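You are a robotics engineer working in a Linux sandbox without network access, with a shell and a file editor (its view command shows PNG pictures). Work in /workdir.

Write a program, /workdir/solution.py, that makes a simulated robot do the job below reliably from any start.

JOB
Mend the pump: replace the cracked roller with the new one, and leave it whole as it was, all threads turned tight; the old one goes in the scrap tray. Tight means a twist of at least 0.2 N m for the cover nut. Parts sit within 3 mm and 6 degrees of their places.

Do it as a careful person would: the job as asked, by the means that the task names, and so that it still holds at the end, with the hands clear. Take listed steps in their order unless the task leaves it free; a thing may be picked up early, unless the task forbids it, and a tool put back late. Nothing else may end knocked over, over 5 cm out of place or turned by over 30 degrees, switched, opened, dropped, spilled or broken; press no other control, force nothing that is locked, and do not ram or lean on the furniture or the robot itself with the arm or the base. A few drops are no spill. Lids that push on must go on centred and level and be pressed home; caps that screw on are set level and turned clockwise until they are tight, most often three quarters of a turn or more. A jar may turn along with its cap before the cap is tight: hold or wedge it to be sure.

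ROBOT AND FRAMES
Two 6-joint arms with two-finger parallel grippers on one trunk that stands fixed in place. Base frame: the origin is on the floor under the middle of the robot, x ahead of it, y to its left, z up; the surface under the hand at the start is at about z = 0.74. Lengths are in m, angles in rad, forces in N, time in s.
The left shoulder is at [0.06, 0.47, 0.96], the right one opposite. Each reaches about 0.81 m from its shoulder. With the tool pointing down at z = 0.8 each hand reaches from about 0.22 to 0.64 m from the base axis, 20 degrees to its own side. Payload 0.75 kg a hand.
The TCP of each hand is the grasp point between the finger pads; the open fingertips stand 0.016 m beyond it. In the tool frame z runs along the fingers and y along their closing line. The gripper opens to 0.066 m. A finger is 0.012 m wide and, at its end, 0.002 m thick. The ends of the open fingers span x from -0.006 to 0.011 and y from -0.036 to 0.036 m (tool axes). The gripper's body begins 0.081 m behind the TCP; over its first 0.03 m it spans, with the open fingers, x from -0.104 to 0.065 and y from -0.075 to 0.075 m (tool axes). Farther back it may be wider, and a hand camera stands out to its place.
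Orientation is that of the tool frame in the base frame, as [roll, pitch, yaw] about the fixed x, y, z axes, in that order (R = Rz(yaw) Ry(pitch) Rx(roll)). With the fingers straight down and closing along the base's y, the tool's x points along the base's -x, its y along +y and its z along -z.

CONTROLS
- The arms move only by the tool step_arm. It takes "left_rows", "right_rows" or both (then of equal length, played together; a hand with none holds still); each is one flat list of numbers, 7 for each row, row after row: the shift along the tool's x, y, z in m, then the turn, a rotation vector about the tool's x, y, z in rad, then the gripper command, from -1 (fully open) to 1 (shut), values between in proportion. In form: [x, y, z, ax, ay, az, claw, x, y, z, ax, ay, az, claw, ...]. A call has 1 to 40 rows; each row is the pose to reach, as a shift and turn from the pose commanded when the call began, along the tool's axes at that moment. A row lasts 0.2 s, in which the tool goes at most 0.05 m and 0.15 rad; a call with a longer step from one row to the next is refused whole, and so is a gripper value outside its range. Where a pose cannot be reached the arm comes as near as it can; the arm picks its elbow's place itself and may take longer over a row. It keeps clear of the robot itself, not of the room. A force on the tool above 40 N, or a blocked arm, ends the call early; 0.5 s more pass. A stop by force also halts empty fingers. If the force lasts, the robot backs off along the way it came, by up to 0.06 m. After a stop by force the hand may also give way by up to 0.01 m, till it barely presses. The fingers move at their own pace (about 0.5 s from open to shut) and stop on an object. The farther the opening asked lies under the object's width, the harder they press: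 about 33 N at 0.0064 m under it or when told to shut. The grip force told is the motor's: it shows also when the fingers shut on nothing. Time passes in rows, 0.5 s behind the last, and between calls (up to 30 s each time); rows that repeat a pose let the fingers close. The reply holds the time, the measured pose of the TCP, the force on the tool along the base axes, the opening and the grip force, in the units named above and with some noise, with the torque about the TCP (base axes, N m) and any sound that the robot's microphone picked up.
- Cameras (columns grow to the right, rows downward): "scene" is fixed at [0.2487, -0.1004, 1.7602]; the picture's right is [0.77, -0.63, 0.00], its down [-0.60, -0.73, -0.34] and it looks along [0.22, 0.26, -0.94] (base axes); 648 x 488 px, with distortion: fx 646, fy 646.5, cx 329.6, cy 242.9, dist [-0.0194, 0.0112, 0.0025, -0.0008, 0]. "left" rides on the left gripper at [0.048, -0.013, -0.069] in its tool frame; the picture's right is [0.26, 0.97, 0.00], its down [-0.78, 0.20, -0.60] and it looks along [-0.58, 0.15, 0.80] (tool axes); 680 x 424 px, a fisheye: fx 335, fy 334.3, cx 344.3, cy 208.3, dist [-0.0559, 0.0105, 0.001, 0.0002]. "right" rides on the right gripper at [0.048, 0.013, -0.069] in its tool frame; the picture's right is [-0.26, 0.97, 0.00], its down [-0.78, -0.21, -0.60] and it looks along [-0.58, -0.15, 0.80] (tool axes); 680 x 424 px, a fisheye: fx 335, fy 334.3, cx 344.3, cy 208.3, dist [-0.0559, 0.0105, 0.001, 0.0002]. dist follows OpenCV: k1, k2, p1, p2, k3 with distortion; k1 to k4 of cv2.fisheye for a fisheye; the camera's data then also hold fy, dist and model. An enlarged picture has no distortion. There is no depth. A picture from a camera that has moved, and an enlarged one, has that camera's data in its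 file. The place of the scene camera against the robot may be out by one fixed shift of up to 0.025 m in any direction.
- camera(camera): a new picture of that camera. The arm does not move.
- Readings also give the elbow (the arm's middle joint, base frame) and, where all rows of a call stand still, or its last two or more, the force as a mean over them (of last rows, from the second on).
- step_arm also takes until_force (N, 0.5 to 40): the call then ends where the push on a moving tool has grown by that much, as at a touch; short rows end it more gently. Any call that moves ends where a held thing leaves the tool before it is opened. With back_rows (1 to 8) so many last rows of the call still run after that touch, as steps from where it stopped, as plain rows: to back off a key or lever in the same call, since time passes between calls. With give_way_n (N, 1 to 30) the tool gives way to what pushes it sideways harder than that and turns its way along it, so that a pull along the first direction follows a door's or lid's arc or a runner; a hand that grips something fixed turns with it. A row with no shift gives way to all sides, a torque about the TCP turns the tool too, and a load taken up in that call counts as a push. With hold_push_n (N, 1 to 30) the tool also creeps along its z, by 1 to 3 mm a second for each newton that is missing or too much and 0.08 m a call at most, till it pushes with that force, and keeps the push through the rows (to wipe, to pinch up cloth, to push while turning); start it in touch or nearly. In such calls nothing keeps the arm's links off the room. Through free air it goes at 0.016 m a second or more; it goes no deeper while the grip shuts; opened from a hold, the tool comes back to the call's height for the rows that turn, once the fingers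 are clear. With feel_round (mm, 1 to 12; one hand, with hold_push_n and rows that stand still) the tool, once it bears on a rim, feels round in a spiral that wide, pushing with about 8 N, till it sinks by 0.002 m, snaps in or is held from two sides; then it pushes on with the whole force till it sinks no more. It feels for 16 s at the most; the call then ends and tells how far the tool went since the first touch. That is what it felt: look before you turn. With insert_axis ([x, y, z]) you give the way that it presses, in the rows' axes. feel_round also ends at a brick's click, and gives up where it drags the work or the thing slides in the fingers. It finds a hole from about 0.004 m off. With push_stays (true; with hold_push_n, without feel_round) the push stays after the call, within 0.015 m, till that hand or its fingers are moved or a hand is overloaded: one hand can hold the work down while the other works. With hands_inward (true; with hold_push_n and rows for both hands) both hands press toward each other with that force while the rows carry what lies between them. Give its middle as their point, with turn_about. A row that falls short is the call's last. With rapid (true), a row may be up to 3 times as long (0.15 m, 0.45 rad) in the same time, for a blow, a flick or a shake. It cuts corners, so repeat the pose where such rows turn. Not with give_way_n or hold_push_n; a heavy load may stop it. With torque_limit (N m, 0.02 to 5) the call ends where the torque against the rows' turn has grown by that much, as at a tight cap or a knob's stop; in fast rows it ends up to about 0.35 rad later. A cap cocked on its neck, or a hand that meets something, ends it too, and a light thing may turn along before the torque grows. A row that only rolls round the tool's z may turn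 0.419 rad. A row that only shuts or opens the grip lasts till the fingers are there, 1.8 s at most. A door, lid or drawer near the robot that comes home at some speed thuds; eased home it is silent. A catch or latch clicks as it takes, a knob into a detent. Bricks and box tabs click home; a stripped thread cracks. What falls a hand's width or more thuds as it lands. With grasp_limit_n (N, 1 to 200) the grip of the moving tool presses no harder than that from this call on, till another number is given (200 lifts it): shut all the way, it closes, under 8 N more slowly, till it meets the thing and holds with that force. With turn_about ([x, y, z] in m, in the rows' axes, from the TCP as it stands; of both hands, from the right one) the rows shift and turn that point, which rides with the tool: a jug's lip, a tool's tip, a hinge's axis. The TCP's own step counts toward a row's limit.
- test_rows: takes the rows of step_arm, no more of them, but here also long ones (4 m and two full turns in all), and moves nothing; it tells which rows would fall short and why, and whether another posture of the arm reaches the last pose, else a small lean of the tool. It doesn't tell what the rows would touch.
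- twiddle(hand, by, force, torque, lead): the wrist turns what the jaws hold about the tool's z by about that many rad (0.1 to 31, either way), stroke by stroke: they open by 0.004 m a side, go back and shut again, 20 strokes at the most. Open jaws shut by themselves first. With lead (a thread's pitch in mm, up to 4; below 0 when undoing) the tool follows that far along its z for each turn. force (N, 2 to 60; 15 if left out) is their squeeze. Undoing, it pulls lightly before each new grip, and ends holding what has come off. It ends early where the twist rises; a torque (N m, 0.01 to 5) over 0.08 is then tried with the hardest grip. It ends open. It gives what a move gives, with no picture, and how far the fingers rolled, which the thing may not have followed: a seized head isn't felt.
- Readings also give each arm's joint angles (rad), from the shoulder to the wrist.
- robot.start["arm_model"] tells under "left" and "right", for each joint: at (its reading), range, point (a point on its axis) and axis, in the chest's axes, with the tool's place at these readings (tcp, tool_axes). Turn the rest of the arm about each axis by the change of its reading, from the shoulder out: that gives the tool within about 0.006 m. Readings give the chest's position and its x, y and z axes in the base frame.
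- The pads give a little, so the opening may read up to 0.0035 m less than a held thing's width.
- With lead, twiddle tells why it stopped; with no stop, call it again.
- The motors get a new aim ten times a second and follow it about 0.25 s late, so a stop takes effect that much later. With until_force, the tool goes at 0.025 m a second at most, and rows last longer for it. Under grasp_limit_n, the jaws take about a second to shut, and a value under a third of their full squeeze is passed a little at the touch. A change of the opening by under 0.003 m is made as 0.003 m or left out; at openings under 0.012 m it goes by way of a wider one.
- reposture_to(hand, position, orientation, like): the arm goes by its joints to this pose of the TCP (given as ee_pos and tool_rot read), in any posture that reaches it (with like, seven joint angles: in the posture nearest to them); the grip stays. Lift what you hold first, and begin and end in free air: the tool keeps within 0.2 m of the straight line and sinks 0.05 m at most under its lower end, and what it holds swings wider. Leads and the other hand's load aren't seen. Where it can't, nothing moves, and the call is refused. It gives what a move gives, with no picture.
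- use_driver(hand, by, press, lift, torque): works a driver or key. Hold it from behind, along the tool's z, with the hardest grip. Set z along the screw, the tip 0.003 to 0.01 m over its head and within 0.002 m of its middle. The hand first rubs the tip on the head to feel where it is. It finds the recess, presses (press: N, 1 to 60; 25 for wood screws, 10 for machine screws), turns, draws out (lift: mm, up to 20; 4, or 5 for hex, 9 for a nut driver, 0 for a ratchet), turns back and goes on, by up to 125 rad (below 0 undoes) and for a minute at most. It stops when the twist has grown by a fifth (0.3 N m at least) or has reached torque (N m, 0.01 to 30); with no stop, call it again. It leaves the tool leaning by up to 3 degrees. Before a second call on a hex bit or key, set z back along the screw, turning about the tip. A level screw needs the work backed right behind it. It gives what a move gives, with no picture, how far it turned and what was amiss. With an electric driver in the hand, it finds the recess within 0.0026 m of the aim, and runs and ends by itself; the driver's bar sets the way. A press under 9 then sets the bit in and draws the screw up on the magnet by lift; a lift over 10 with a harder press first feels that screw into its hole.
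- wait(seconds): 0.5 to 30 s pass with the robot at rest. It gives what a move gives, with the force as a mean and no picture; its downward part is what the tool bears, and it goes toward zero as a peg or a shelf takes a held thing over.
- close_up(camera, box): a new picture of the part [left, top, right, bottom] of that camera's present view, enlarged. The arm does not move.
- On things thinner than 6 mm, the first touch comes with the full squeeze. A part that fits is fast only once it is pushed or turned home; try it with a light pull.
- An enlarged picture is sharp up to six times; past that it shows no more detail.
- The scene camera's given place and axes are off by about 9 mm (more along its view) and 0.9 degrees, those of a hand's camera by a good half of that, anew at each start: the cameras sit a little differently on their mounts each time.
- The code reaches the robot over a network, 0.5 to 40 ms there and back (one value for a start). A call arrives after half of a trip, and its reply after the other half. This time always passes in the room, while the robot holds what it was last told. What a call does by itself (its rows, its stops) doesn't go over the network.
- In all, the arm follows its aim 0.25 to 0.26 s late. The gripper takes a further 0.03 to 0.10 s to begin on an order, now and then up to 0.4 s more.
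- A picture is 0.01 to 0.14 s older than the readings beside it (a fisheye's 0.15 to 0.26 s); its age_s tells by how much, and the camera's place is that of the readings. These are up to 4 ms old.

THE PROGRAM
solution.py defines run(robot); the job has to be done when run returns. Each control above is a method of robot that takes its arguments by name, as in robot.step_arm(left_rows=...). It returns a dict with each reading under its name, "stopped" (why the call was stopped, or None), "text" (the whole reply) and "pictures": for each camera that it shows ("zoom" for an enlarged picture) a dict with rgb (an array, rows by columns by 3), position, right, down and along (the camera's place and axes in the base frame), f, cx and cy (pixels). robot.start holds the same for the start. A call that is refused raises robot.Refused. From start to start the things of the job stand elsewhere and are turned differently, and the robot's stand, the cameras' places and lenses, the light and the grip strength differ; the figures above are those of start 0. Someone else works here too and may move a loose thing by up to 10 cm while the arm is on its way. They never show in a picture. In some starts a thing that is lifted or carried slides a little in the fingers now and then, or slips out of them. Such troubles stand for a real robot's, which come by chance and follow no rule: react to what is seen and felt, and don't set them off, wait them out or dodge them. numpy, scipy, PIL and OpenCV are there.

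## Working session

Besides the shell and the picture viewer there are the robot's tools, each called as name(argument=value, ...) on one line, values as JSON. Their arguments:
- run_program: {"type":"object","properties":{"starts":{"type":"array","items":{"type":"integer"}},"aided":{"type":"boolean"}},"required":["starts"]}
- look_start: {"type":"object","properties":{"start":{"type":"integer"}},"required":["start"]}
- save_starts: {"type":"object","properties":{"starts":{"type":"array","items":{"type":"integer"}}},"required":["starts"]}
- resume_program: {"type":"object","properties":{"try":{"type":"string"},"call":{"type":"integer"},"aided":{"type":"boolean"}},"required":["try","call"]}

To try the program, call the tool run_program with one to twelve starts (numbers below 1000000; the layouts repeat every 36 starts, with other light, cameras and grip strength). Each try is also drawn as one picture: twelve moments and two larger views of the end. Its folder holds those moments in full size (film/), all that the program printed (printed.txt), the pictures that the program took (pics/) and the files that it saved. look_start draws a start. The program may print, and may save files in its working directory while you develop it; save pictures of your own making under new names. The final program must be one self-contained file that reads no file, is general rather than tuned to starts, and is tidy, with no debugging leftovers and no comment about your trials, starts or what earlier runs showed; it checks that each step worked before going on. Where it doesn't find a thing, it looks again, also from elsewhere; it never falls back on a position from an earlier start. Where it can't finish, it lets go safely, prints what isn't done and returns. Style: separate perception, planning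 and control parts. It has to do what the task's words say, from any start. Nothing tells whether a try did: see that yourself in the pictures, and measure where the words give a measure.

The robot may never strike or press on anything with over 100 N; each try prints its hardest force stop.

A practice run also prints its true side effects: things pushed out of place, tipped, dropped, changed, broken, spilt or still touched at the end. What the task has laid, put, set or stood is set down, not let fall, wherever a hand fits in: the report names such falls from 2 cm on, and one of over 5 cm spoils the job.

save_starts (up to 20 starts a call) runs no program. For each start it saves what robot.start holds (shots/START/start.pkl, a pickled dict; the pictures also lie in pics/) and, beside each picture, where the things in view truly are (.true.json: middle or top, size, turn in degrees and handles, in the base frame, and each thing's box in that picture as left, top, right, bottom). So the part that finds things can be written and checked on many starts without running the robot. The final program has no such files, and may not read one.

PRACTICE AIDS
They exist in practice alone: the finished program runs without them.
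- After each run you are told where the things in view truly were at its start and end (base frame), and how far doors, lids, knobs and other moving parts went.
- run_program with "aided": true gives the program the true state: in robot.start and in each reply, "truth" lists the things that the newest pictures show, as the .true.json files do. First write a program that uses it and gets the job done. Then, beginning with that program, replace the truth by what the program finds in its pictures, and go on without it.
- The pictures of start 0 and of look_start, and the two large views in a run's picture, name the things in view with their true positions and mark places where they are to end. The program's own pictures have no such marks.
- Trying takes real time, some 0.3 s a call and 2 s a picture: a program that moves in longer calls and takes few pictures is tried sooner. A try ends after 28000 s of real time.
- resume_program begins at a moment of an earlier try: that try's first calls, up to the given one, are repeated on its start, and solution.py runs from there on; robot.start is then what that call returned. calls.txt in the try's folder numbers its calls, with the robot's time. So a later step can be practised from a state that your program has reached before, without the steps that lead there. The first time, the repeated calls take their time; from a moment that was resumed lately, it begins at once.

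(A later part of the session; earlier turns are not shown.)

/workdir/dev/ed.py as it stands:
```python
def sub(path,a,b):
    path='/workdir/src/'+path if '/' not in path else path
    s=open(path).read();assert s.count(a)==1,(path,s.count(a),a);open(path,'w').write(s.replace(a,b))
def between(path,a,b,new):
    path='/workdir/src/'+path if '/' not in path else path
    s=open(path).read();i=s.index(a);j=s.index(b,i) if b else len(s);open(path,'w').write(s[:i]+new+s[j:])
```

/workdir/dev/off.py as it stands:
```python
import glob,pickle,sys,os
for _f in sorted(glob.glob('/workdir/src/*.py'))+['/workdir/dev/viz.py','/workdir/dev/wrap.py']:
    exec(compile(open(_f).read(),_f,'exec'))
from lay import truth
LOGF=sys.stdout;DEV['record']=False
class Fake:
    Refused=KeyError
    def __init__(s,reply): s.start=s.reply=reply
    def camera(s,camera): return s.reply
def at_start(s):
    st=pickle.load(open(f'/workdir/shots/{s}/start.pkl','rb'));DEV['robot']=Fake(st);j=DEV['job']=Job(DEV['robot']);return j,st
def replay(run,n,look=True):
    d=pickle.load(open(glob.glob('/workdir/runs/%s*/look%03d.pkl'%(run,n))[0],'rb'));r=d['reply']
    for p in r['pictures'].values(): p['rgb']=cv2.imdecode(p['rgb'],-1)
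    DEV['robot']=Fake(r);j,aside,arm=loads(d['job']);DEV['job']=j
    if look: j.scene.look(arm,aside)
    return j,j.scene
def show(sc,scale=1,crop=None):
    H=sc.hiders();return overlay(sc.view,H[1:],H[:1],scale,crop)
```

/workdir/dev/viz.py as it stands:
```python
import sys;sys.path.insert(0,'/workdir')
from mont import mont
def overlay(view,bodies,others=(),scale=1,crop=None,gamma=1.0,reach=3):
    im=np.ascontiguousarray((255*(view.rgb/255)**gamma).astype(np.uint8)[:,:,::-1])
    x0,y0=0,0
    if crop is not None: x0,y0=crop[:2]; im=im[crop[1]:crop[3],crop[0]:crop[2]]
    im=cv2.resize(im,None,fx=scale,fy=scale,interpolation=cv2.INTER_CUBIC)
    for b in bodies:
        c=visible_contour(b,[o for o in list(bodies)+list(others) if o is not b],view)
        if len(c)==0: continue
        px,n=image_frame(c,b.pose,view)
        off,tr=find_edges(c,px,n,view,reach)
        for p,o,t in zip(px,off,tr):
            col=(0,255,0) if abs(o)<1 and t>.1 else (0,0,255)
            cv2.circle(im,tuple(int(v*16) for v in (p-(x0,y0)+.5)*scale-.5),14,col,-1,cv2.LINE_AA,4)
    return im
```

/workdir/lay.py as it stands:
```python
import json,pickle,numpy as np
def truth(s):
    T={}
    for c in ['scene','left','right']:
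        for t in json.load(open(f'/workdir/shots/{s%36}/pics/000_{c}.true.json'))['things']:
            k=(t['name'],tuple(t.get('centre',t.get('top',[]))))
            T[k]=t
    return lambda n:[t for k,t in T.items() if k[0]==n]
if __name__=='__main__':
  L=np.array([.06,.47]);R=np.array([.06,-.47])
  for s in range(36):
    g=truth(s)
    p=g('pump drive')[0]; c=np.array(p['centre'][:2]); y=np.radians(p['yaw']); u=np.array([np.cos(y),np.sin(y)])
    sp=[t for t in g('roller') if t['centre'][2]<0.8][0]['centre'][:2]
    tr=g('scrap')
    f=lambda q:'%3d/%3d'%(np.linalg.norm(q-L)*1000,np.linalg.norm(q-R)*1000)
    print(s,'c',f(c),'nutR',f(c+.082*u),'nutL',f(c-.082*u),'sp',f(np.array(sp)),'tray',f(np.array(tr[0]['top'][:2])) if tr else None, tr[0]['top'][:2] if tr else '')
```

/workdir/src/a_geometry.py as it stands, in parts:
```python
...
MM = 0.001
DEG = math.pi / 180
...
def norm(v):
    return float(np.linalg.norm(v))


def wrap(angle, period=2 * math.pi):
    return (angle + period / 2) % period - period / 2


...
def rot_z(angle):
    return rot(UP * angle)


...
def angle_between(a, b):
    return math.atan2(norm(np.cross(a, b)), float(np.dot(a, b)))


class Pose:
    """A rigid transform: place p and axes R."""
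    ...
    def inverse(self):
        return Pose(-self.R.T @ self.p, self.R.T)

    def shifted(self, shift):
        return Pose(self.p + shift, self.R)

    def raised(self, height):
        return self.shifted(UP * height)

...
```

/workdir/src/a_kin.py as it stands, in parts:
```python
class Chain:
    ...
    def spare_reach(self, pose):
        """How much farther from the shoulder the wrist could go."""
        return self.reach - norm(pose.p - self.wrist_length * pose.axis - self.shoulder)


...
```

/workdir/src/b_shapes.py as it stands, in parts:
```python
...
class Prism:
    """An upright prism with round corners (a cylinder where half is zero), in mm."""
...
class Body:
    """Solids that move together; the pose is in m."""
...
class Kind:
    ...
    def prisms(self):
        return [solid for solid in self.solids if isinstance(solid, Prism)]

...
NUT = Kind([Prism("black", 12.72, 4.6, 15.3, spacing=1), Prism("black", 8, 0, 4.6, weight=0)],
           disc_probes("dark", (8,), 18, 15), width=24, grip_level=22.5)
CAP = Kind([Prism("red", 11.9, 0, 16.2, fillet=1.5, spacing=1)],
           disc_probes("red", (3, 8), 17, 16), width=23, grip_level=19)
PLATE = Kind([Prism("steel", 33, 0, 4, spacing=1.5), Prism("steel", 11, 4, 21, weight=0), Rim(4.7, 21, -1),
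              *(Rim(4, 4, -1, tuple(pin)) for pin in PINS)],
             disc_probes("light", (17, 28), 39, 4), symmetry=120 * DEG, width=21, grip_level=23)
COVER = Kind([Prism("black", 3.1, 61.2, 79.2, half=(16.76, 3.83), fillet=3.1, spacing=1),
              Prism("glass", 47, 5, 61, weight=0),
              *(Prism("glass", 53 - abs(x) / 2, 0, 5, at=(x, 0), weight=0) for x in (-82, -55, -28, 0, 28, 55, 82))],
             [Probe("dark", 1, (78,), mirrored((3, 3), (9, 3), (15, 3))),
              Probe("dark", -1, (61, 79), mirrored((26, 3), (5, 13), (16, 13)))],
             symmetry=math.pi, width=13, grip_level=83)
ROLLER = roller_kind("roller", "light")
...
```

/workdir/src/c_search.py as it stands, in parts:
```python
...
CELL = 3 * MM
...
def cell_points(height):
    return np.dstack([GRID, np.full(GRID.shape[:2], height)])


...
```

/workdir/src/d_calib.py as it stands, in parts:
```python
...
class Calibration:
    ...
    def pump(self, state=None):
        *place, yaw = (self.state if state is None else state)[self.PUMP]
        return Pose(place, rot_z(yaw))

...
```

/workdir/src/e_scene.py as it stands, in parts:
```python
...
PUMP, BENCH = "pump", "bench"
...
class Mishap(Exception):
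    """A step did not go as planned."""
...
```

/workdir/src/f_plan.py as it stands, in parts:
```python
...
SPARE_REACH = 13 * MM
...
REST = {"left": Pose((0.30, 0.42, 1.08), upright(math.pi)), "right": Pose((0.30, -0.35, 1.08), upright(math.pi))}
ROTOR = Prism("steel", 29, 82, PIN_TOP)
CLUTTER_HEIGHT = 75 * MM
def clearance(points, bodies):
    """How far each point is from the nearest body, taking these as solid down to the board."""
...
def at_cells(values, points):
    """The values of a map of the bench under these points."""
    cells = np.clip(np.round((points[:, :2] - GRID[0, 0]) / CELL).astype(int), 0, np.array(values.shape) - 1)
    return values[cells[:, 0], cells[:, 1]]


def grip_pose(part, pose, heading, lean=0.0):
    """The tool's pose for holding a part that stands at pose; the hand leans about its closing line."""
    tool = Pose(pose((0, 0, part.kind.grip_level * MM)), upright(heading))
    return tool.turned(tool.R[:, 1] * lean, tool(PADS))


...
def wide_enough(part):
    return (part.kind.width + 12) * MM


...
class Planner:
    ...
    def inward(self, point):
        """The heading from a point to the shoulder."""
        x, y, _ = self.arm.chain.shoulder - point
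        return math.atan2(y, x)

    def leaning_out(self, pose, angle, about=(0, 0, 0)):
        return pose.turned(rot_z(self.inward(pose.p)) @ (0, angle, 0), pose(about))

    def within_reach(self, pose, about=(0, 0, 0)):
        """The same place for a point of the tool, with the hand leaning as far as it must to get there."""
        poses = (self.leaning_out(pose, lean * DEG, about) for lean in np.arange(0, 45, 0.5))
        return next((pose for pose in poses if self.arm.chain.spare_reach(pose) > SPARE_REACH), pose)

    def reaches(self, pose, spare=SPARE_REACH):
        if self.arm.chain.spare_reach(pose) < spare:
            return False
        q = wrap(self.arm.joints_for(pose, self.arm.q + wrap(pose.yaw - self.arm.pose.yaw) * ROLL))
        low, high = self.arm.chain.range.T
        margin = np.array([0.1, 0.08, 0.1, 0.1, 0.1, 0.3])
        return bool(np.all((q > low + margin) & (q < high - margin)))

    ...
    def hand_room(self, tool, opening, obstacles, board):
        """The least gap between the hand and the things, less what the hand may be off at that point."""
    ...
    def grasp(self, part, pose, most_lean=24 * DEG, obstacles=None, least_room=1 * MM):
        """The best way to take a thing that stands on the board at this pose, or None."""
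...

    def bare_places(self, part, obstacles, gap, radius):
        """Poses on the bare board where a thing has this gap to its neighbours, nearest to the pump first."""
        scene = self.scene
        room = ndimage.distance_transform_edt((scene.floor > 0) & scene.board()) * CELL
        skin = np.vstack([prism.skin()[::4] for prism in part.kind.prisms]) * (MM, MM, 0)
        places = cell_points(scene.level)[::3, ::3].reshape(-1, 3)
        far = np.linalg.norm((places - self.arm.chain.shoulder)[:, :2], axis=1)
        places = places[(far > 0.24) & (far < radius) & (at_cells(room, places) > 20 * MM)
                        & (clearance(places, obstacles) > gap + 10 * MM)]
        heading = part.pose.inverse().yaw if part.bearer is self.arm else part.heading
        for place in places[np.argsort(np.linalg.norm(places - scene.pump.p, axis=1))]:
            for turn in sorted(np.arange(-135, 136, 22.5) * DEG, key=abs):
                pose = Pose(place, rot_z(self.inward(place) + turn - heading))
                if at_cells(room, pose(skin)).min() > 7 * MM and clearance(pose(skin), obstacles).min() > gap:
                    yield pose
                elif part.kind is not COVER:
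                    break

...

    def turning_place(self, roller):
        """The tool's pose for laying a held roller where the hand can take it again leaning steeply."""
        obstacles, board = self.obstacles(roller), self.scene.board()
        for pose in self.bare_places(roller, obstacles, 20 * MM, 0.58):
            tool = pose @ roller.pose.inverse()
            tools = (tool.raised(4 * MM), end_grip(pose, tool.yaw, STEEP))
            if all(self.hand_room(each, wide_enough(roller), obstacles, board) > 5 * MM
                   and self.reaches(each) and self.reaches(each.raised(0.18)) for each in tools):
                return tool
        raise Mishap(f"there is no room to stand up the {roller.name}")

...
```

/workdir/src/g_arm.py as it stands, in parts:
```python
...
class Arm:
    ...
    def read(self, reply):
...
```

View /workdir/m.png

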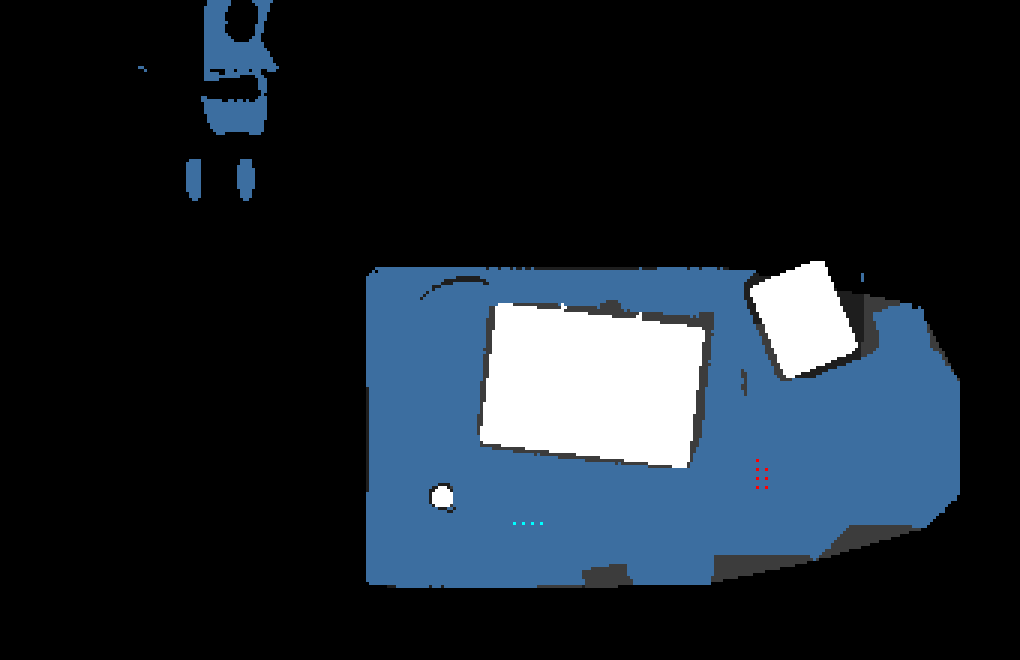

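```bash
cd /workdir/dev && cat t17.py
```

```text
exec(open('/workdir/dev/off.py').read())
LOGF=open('/dev/null','w');ims=[]
def tp(t): return Pose(t.get('centre',t.get('top'))[:2]+[.75],rot_z(t['yaw']*DEG))
for s in map(int,sys.argv[1:]) if sys.argv[1:] else range(36):
    j,st=at_start(s);sc=j.scene;arm=j.left.arm;g=truth(s);P=j.left.plan;t0=time.time()
    sc.pump=tp(g('pump drive')[0]);sc.calibration.doubt_pump(0,0,sc.pump)
    sc.put(sc.spare,BENCH,tp([t for t in g('roller') if t['centre'][2]<0.8][0]));sc.put(sc.tray,BENCH,tp((g('scrap') or g('scrap tray'))[0]))
    B=tp(g('blue kit board')[0]) if g('blue kit board') else None
    if B is None:
        v=View(st['pictures']['scene']);fl=Chart(v,.75,[]).layer('board',0);sc.floor=fl;bd=sc.board()
    else:
        l=B.inverse()(np.dstack([GRID,GRID[...,:1]*0]));bd=(abs(l[...,0])<.297)&(abs(l[...,1])<.157)
    pts=np.column_stack([GRID.reshape(-1,2),np.full(GRID.size//2,.75)])
    sc.floor=np.where(bd&(clearance(pts,P.obstacles()).reshape(bd.shape)>.012),1.,-1.)
    out=[s];p0=sc.pump
    for _ in range(3):
        d=P.tow(p0.p)
        if d: sc.pump=towed(sc.pump,*d);out.append('tow %s %d -> %d mm %d deg'%(d[0].name[:5],norm(d[1])*1000,norm(sc.pump.p-p0.p)*1000,(sc.pump.yaw-p0.yaw)/DEG))
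    out.append("lean %.1f"%(angle_between(P.seat_grip(sc.nuts[1]).axis,-UP)/DEG))
    def hold(p,h=j.left,T=None):
        T=T or h.plan.seat_grip(p);h.arm.q=wrap(h.arm.joints_for(T));sc.put(p,h.arm,sc.pose_of(p))
    far=0
    try:
        for p in (*sc.nuts[::-1],sc.cover,sc.cap,sc.plate):
            if not P.reaches(P.seat_grip(p),.01): out.append('UNREACH '+p.name)
            hold(p);sc.put(p,BENCH,P.parking(p));far=max(far,norm(p.pose.p[:2]-(.06,.47)))
        sc.cracked.seat=spot(0,-25,82);sc.cracked.fitted();sc.parts+=[Part('r',ROLLER,spot(*q,82)).fitted() for q in PINS[1:]];hold(sc.cracked)
        T=P.scrap_pose(sc.cracked)
        if T: out.append('L%d'%(angle_between(T.axis,-UP)/DEG))
        else:
            q=P.parking(sc.cracked,j.right.plan);out.append('hand%d'%(angle_between(q.axis,UP)/DEG));sc.put(sc.cracked,BENCH,Pose(q.p));T=j.right.plan.grasp(sc.cracked,sc.cracked.pose);out.append('Rg%d'%(angle_between(T.axis,-UP)/DEG));hold(sc.cracked,j.right,T)
            T=j.right.plan.scrap_pose(sc.cracked);out.append('R%d'%(angle_between(T.axis,-UP)/DEG) if T else 'NO R');sc.put(sc.cracked,BENCH,Pose(q.p))
        T=P.grasp(sc.spare,sc.spare.pose);out.append('spare %d h%d room %d'%(angle_between(T.axis,-UP)/DEG,wrap(T.yaw-P.inward(T.p))/DEG,1000*P.hand_room(T,.033,P.obstacles(sc.spare),sc.board())) if T else 'NO SPARE GRASP')
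    except Mishap as e: out.append(str(e))
    print(*out,'far %d'%(far*1000),'%.0fs'%(time.time()-t0))
    im=np.dstack([sc.board()*150+50,bd*0+50,bd*0+50]).astype(np.uint8)
    for b,c in [(b,(255,255,255)) for b in P.obstacles()]: im[clearance(pts,[b]).reshape(bd.shape)<0]=c
    im[np.abs(np.linalg.norm(GRID-(.06,.47),axis=2)-.58)<.002]=(0,0,255)
    im=np.ascontiguousarray(im[30:180,50:300][::-1,::-1]);cv2.putText(im,str(s),(3,14),0,.5,(0,255,0));ims.append(im)
mont(ims,6,250)
```

```bash
cd /workdir/dev && python3 - <<'E'
from ed import *
between('f_plan.py','''    def bare_places(''','''    def turning_place''','''    def bare_places(self, part, obstacles, gap, radius, overhang=False):
        """Poses on the bare board where a thing has this gap to its neighbours, nearest to the pump first."""
        scene = self.scene
        room = ndimage.distance_transform_edt(scene.board() & (overhang | (scene.floor > 0))) * CELL
        skin = np.vstack([prism.skin()[::4] for prism in part.kind.prisms]) * (MM, MM, 0)
        support = skin * (0.55 if overhang else 1)
        places = cell_points(scene.level)[::3, ::3].reshape(-1, 3)
        far = np.linalg.norm((places - self.arm.chain.shoulder)[:, :2], axis=1)
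        places = places[(far > 0.24) & (far < radius) & (at_cells(room, places) > 20 * MM)
                        & (clearance(places, obstacles) > gap + np.linalg.norm(skin, axis=1).min())]
        heading = part.pose.inverse().yaw if part.bearer is self.arm else part.heading
        yaws = scene.pump.yaw + np.arange(16) * math.pi / 8
        for place in places[np.argsort(np.linalg.norm(places - scene.pump.p, axis=1))]:
            for yaw in sorted(yaws, key=lambda yaw: abs(wrap(yaw + heading - self.inward(place))))[:12]:
                pose = Pose(place, rot_z(yaw))
                if at_cells(room, pose(support)).min() > 7 * MM and clearance(pose(skin), obstacles).min() > gap:
                    yield pose
                elif part.kind is not COVER:
                    break

    def parking(self, part, taker=None):
        """Where to set a part down so that this arm can take it again, or the other arm's planner, the taker."""
        scene, board = self.scene, self.scene.board()
        obstacles = self.obstacles(part)
        if scene.cover.bearer == PUMP and part is not scene.cover:
            obstacles.append(Body(COVER.solids, self.parking(scene.cover)))
        grip = part.pose.inverse() if part.bearer is self.arm else grip_pose(part, Pose(), part.heading)
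        for gap, room, radius, overhang in PARKING_DEMANDS:
            for pose in self.bare_places(part, obstacles, gap, radius, overhang):
                tool = self.within_reach(pose @ grip) if taker else pose @ grip
                if (self.arm.chain.spare_reach(tool) > SPARE_REACH
                        and angle_between(tool.axis, (pose @ grip).axis) < 12 * DEG
                        and (not taker or taker.arm.chain.spare_reach(taker.leaning_out(pose @ grip, 15 * DEG)) > 0)
                        and self.hand_room(tool.raised(4 * MM), wide_enough(part), obstacles, board) > room
                        and self.reaches(tool) and self.leaves_way(part, pose, gap)
                        and (taker or self).grasp(part, pose, 20 * DEG if taker else 0, obstacles, room)):
                    return tool @ grip.inverse()
        raise Mishap(f"there is no room to set down the {part.name}")

    def leaves_way(self, part, pose, gap):
        """Whether the new roller can still be taken with a part set down here."""
        spare, body = self.scene.spare, Body(part.kind.solids, pose)
        if spare.bearer != BENCH or part is spare:
            return True
        if clearance(spare.pose.p[None], [body])[0] > (35 + 0.5 * part.kind.height) * MM:
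            return True
        return gap < 12 * MM and bool(self.grasp(spare, spare.pose, 12 * DEG, [*self.obstacles(spare), body], 4 * MM))

''')
sub('f_plan.py','''ROTOR = Prism(''','''# From strict to lax: gap to the neighbours, room for the hand, distance from the shoulder, may overhang the board.
PARKING_DEMANDS = [(24 * MM, 8 * MM, 0.53, False), (16 * MM, 5 * MM, 0.56, False), (10 * MM, 3 * MM, 0.63, False),
                   (10 * MM, 3 * MM, 0.63, True), (5 * MM, 1 * MM, 0.63, True)]
ROTOR = Prism(''')
E
cat > t46.py <<'E'
import off,sys,collections
from off import *
off.LOGF=open('/dev/null','w')
j,sc=replay(sys.argv[1],int(sys.argv[2]));pl=j.left.plan;p=sc.cover
t0=time.time();q=pl.parking(p);print(q.p*1000,(q.yaw-sc.pump.yaw)/DEG,time.time()-t0)
E
python3 t46.py 036_start51 16; python3 - <<'E'
import sys;sys.path.insert(0,'/workdir/dev')
import off
from off import *
skin = np.vstack([prism.skin()[::4] for prism in COVER.prisms]);print(len(skin),np.linalg.norm(skin[:,:2],axis=1).min())
for K in (NUT,PLATE,CAP,ROLLER,ROLLER.lying): skin = np.vstack([prism.skin()[::4] for prism in K.prisms]);print(len(skin),np.linalg.norm(skin[:,:2],axis=1).min())
E
```

```text
[255.  117.  748.4] 22.5 0.6057462692260742
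442 7.043614129124338
50 7.999999999999999
84 11.0
36 11.899999999999999
34 10.999999999999998
34 11.045361017187261
```

```bash
cd /workdir/dev && python3 - <<'E'
from ed import *
sub('f_plan.py','gap + np.linalg.norm(skin, axis=1).min())]','gap + 10 * MM)]')
s=open('t17.py').read()
s=s.replace("    sc.floor=np.where(bd&","""    if os.environ.get('SEED'):
        rng=np.random.default_rng(s+100*int(os.environ['SEED']));edt=ndimage.distance_transform_edt(bd)*CELL
        for th in [sc.spare] if rng.random()<.7 else [sc.tray]:
            for _ in range(200):
                q=th.pose.shifted((*rng.uniform(-.07,.07,2),0));sk=q(th.kind.prisms[0].skin()*(MM,MM,0))
                if at_cells(edt,sk).min()>.01 and clearance(sk,P.obstacles(th)).min()>.02: th.pose=q;break
    sc.floor=np.where(bd&""")
open('t17.py','w').write(s)
E
(timeout 560 python3 t17.py > /tmp/a.txt 2>&1 & SEED=1 timeout 560 python3 t17.py > /tmp/b.txt 2>&1; wait); cut -c1-130 /tmp/a.txt; echo; grep -v "L[0-9]* spare\|R[0-9]* spare" /tmp/b.txt; wc -l /tmp/b.txt
```

```text
0 lean 0.0 hand0 Rg0 R2 spare 0 h0 room 19 far 412 3s
1 lean 0.0 L12 spare 0 h-78 room 8 far 524 10s
2 lean 0.0 L13 spare 0 h0 room 29 far 498 3s
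3 lean 0.0 L11 spare 0 h0 room 22 far 528 8s
4 lean 0.0 L17 spare 0 h0 room 16 far 529 5s
5 lean 0.0 L20 spare 0 h0 room 27 far 527 12s
6 lean 0.0 L21 spare 0 h0 room 44 far 576 12s
7 lean 0.0 L26 spare 0 h0 room 14 far 484 6s
8 tow left  41 -> 39 mm 5 deg lean 0.0 hand0 Rg0 R18 spare 0 h0 room 20 far 518 4s
9 lean 0.0 L9 spare 0 h0 room 26 far 461 2s
10 lean 0.0 L16 spare 0 h36 room 11 far 492 6s
11 lean 1.0 L21 spare 0 h0 room 12 far 524 3s
12 tow left  34 -> 31 mm 5 deg lean 0.0 hand0 Rg0 R2 spare 0 h0 room 26 far 509 8s
13 lean 0.0 L0 spare 0 h0 room 12 far 528 3s
14 lean 0.0 hand0 Rg0 R0 spare 0 h0 room 26 far 519 8s
15 lean 0.0 hand0 Rg0 R0 spare 0 h0 room 31 far 570 4s
16 lean 0.0 L24 spare 0 h0 room 12 far 524 2s
17 lean 0.0 L8 spare 0 h0 room 15 far 434 3s
18 lean 0.0 hand0 Rg0 R0 spare 4 h-78 room 8 far 549 2s
19 lean 0.0 L9 spare 12 h0 room 9 far 520 6s
20 lean 0.0 L16 spare 0 h0 room 27 far 527 3s
21 lean 0.0 L18 spare 0 h0 room 8 far 518 2s
22 lean 0.0 L0 spare 0 h0 room 23 far 481 4s
23 lean 0.0 L2 spare 0 h0 room 20 far 491 7s
24 lean 0.0 L32 spare 7 h35 room 1 far 528 10s
25 lean 0.0 L25 spare 0 h0 room 26 far 528 4s
26 lean 0.0 L14 spare 0 h-144 room 4 far 520 7s
27 lean 2.0 hand0 Rg0 R0 spare 0 h0 room 48 far 520 4s
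28 tow left  55 -> 54 mm 4 deg lean 0.0 hand2 Rg0 R29 spare 0 h0 room 24 far 556 10s
29 tow right 25 -> 16 mm -8 deg lean 0.0 hand0 Rg0 R0 spare 0 h0 room 16 far 478 6s
30 lean 0.0 L0 spare 0 h0 room 22 far 471 4s
31 lean 0.0 hand0 Rg0 R0 spare 0 h0 room 26 far 517 8s
32 lean 0.0 L11 spare 0 h0 room 25 far 500 6s
33 lean 0.0 L0 spare 0 h0 room 47 far 518 3s
34 lean 0.0 L28 spare 0 h0 room 11 far 473 2s
35 tow left  48 -> 45 mm 8 deg lean 0.0 hand0 Rg0 R1 spare 16 h-6 room 12 far 489 4s

36 /tmp/b.txt
```

```bash
cd /workdir && wc -l src/*.py && ls runs | tail -15
```

```text
  107 src/a_geometry.py
   57 src/a_kin.py
  322 src/b_shapes.py
  194 src/c_fit.py
   85 src/c_search.py
   76 src/d_calib.py
  285 src/e_scene.py
  262 src/f_plan.py
  148 src/g_arm.py
  351 src/h_hand.py
  171 src/i_job.py
 2058 total
033_start91
034_start91
035_start91
036_start44
036_start47
036_start48
036_start50
036_start51
036_start60
036_start62
036_start63
036_start64
036_start65
036_start67
036_start71
```

```bash
cd /workdir && cat src/i_job.py
```

```text
# ============================================================================ the job

ATTEMPTS = 6


class Job:
    """The steps of the repair. Each goes by the state of the scene, so it can be tried again."""

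    def __init__(self, robot):
        start = robot.start
        chest = Pose(start["chest position"], np.array(start["chest axes"]).T)
        calibration = Calibration({side: Chain(start["arm_model"][side], chest) for side in ("left", "right")})
        self.scene = Scene(robot, calibration)
        self.left, self.right = (Hand(Arm(robot, side, calibration), self.scene) for side in ("left", "right"))
        self.hand, self.pump_place = self.left, None

    def steps(self):
        scene = self.scene
        near, far = scene.nuts
        return [("find the pump, the new roller and the scrap tray", self.survey),
                ("bring the pump within reach", self.draw_pump_near),
                *((f"take off the {part.name}", partial(self.remove, part))
                  for part in (far, near, scene.cover, scene.cap, scene.plate)),
                ("put the cracked roller in the scrap tray", self.scrap),
                *((f"fit the {part.name}", partial(self.install, part))
                  for part in (scene.spare, scene.plate, scene.cap, scene.cover)),
                (f"put on the {near.name}", partial(self.put_on, near)),
                (f"screw on the {far.name}", partial(self.screw_on, far)),
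                ("leave the pump near its place", self.put_pump_back),
                (f"tighten the {near.name}", partial(self.screw_on, near))]

    def use(self, hand):
        """Work with this hand from now on; the other one gets out of the way."""
        if hand is not self.hand:
            self.hand.rest()
            self.hand = hand
        return hand

    def survey(self):
        self.right.rest()
        self.left.search(self.scene.spare, self.scene.tray, views=3)
        self.pump_place = self.scene.pump.p

    def draw_pump_near(self):
        for _ in range(3):
            tow = self.left.plan.tow(self.pump_place)
            if tow:
                self.left.tow_pump(*tow)

    def put_pump_back(self):
        way = (self.pump_place - self.scene.pump.p) * (1, 1, 0)
        if norm(way) > NEAR_ITS_PLACE:
            self.left.tow_pump(self.scene.nuts[0], way)

    def remove(self, part):
        if part.bearer == PUMP:
            if part.kind is NUT:
                self.left.unscrew(part)
            self.left.take_from_pump(part)
            self.left.park(part)

    def find_cracked_roller(self):
        hand, scene = self.left, self.scene
        for heading in (270, 180, 225):
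            hand.close_in(lambda: scene.pump @ Pose(spot(0, 0, 185).p, upright(heading * DEG)), hand.look_at_pump)
            if scene.see_rollers():
                return
        raise Mishap("no roller looks cracked")

    def scrap(self):
        roller = self.scene.cracked
        if not roller.seat:
            self.find_cracked_roller()
        if roller.bearer == PUMP:
            self.left.take_from_pump(roller)
        elif roller.bearer == BENCH and self.left.plan.grasp(roller, roller.pose):
            self.left.take_from_bench(roller)
        if roller.bearer is self.left.arm and not self.left.plan.scrap_pose(roller):
            self.left.park(roller, self.right.plan)
        if roller.bearer == BENCH:
            self.use(self.right).search(roller, views=2)
            self.right.take_from_bench(roller)
        if roller.bearer is self.hand.arm:
            self.deliver(roller)
        self.use(self.left)

    def deliver(self, roller):
        hand, tray = self.hand, self.scene.tray

        def goal():
            tool = hand.plan.scrap_pose(roller)
            if not tool:
                raise Mishap("the scrap tray is out of reach")
            return tool

        hand.travel(hand.plan.within_reach(goal().raised(90 * MM)))
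        hand.look_at(tray)
        hand.set_down(roller, goal())
        roller.bearer = None
        hand.look_at(tray)
        if not self.scene.see_scrap():
            raise Mishap("the cracked roller does not show in the tray")

    def fetch(self, part):
        """Get a part into the hand, the right way up and with the hand upright over it."""
        if part.bearer == PUMP:
            return self.left.take_from_pump(part)
        for _ in range(4):
            if not self.left.take_from_bench(part):
                self.left.park(part)
            elif part.lying:
                self.left.stand_up(part)
            else:
                return None
        raise Mishap(f"there is no good hold on the {part.name}")

    def install(self, part):
        self.fetch(part)
        self.left.put_in_pump(part, push=(12 if part.kind is CAP else 6) * MM)
        self.left.check_home(part)

    def put_on(self, nut):
        if nut.bearer == PUMP:
            self.left.over_seat(nut)
        else:
            self.fetch(nut)
            self.left.put_in_pump(nut, above_seat=THREAD)
        self.left.run_down(nut)

    def screw_on(self, nut):
        self.put_on(nut)
        self.left.tighten(nut)
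        self.left.check_home(nut)

    def recover(self):
        """Get clear after a mishap and find what has been lost."""
        self.hand.get_clear()
        self.use(self.left)
        for part in self.scene.parts[::-1]:
            if part.lost:
                self.left.find(part)

    def attempt(self, step):
        """Try a step some times; gives the reason why it failed, or None."""
        reason = None
        for _ in range(ATTEMPTS):
            try:
                if reason:
                    self.recover()
                return step()
            except (Mishap, self.scene.robot.Refused) as mishap:
                reason = str(mishap)
        return reason

    def run(self):
        steps = self.steps()
        for number, (name, step) in enumerate(steps):
            reason = self.attempt(step)
            if reason:
                print(f"Could not {name}: {reason}. Not done: {'; '.join(name for name, _ in steps[number:])}.")
                self.attempt(self.hand.get_clear)
                break
        else:
            print("The pump is mended and closed, and the cracked roller is in the scrap tray.")
        self.attempt(self.hand.rest)


def run(robot):
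    Job(robot).run()
```

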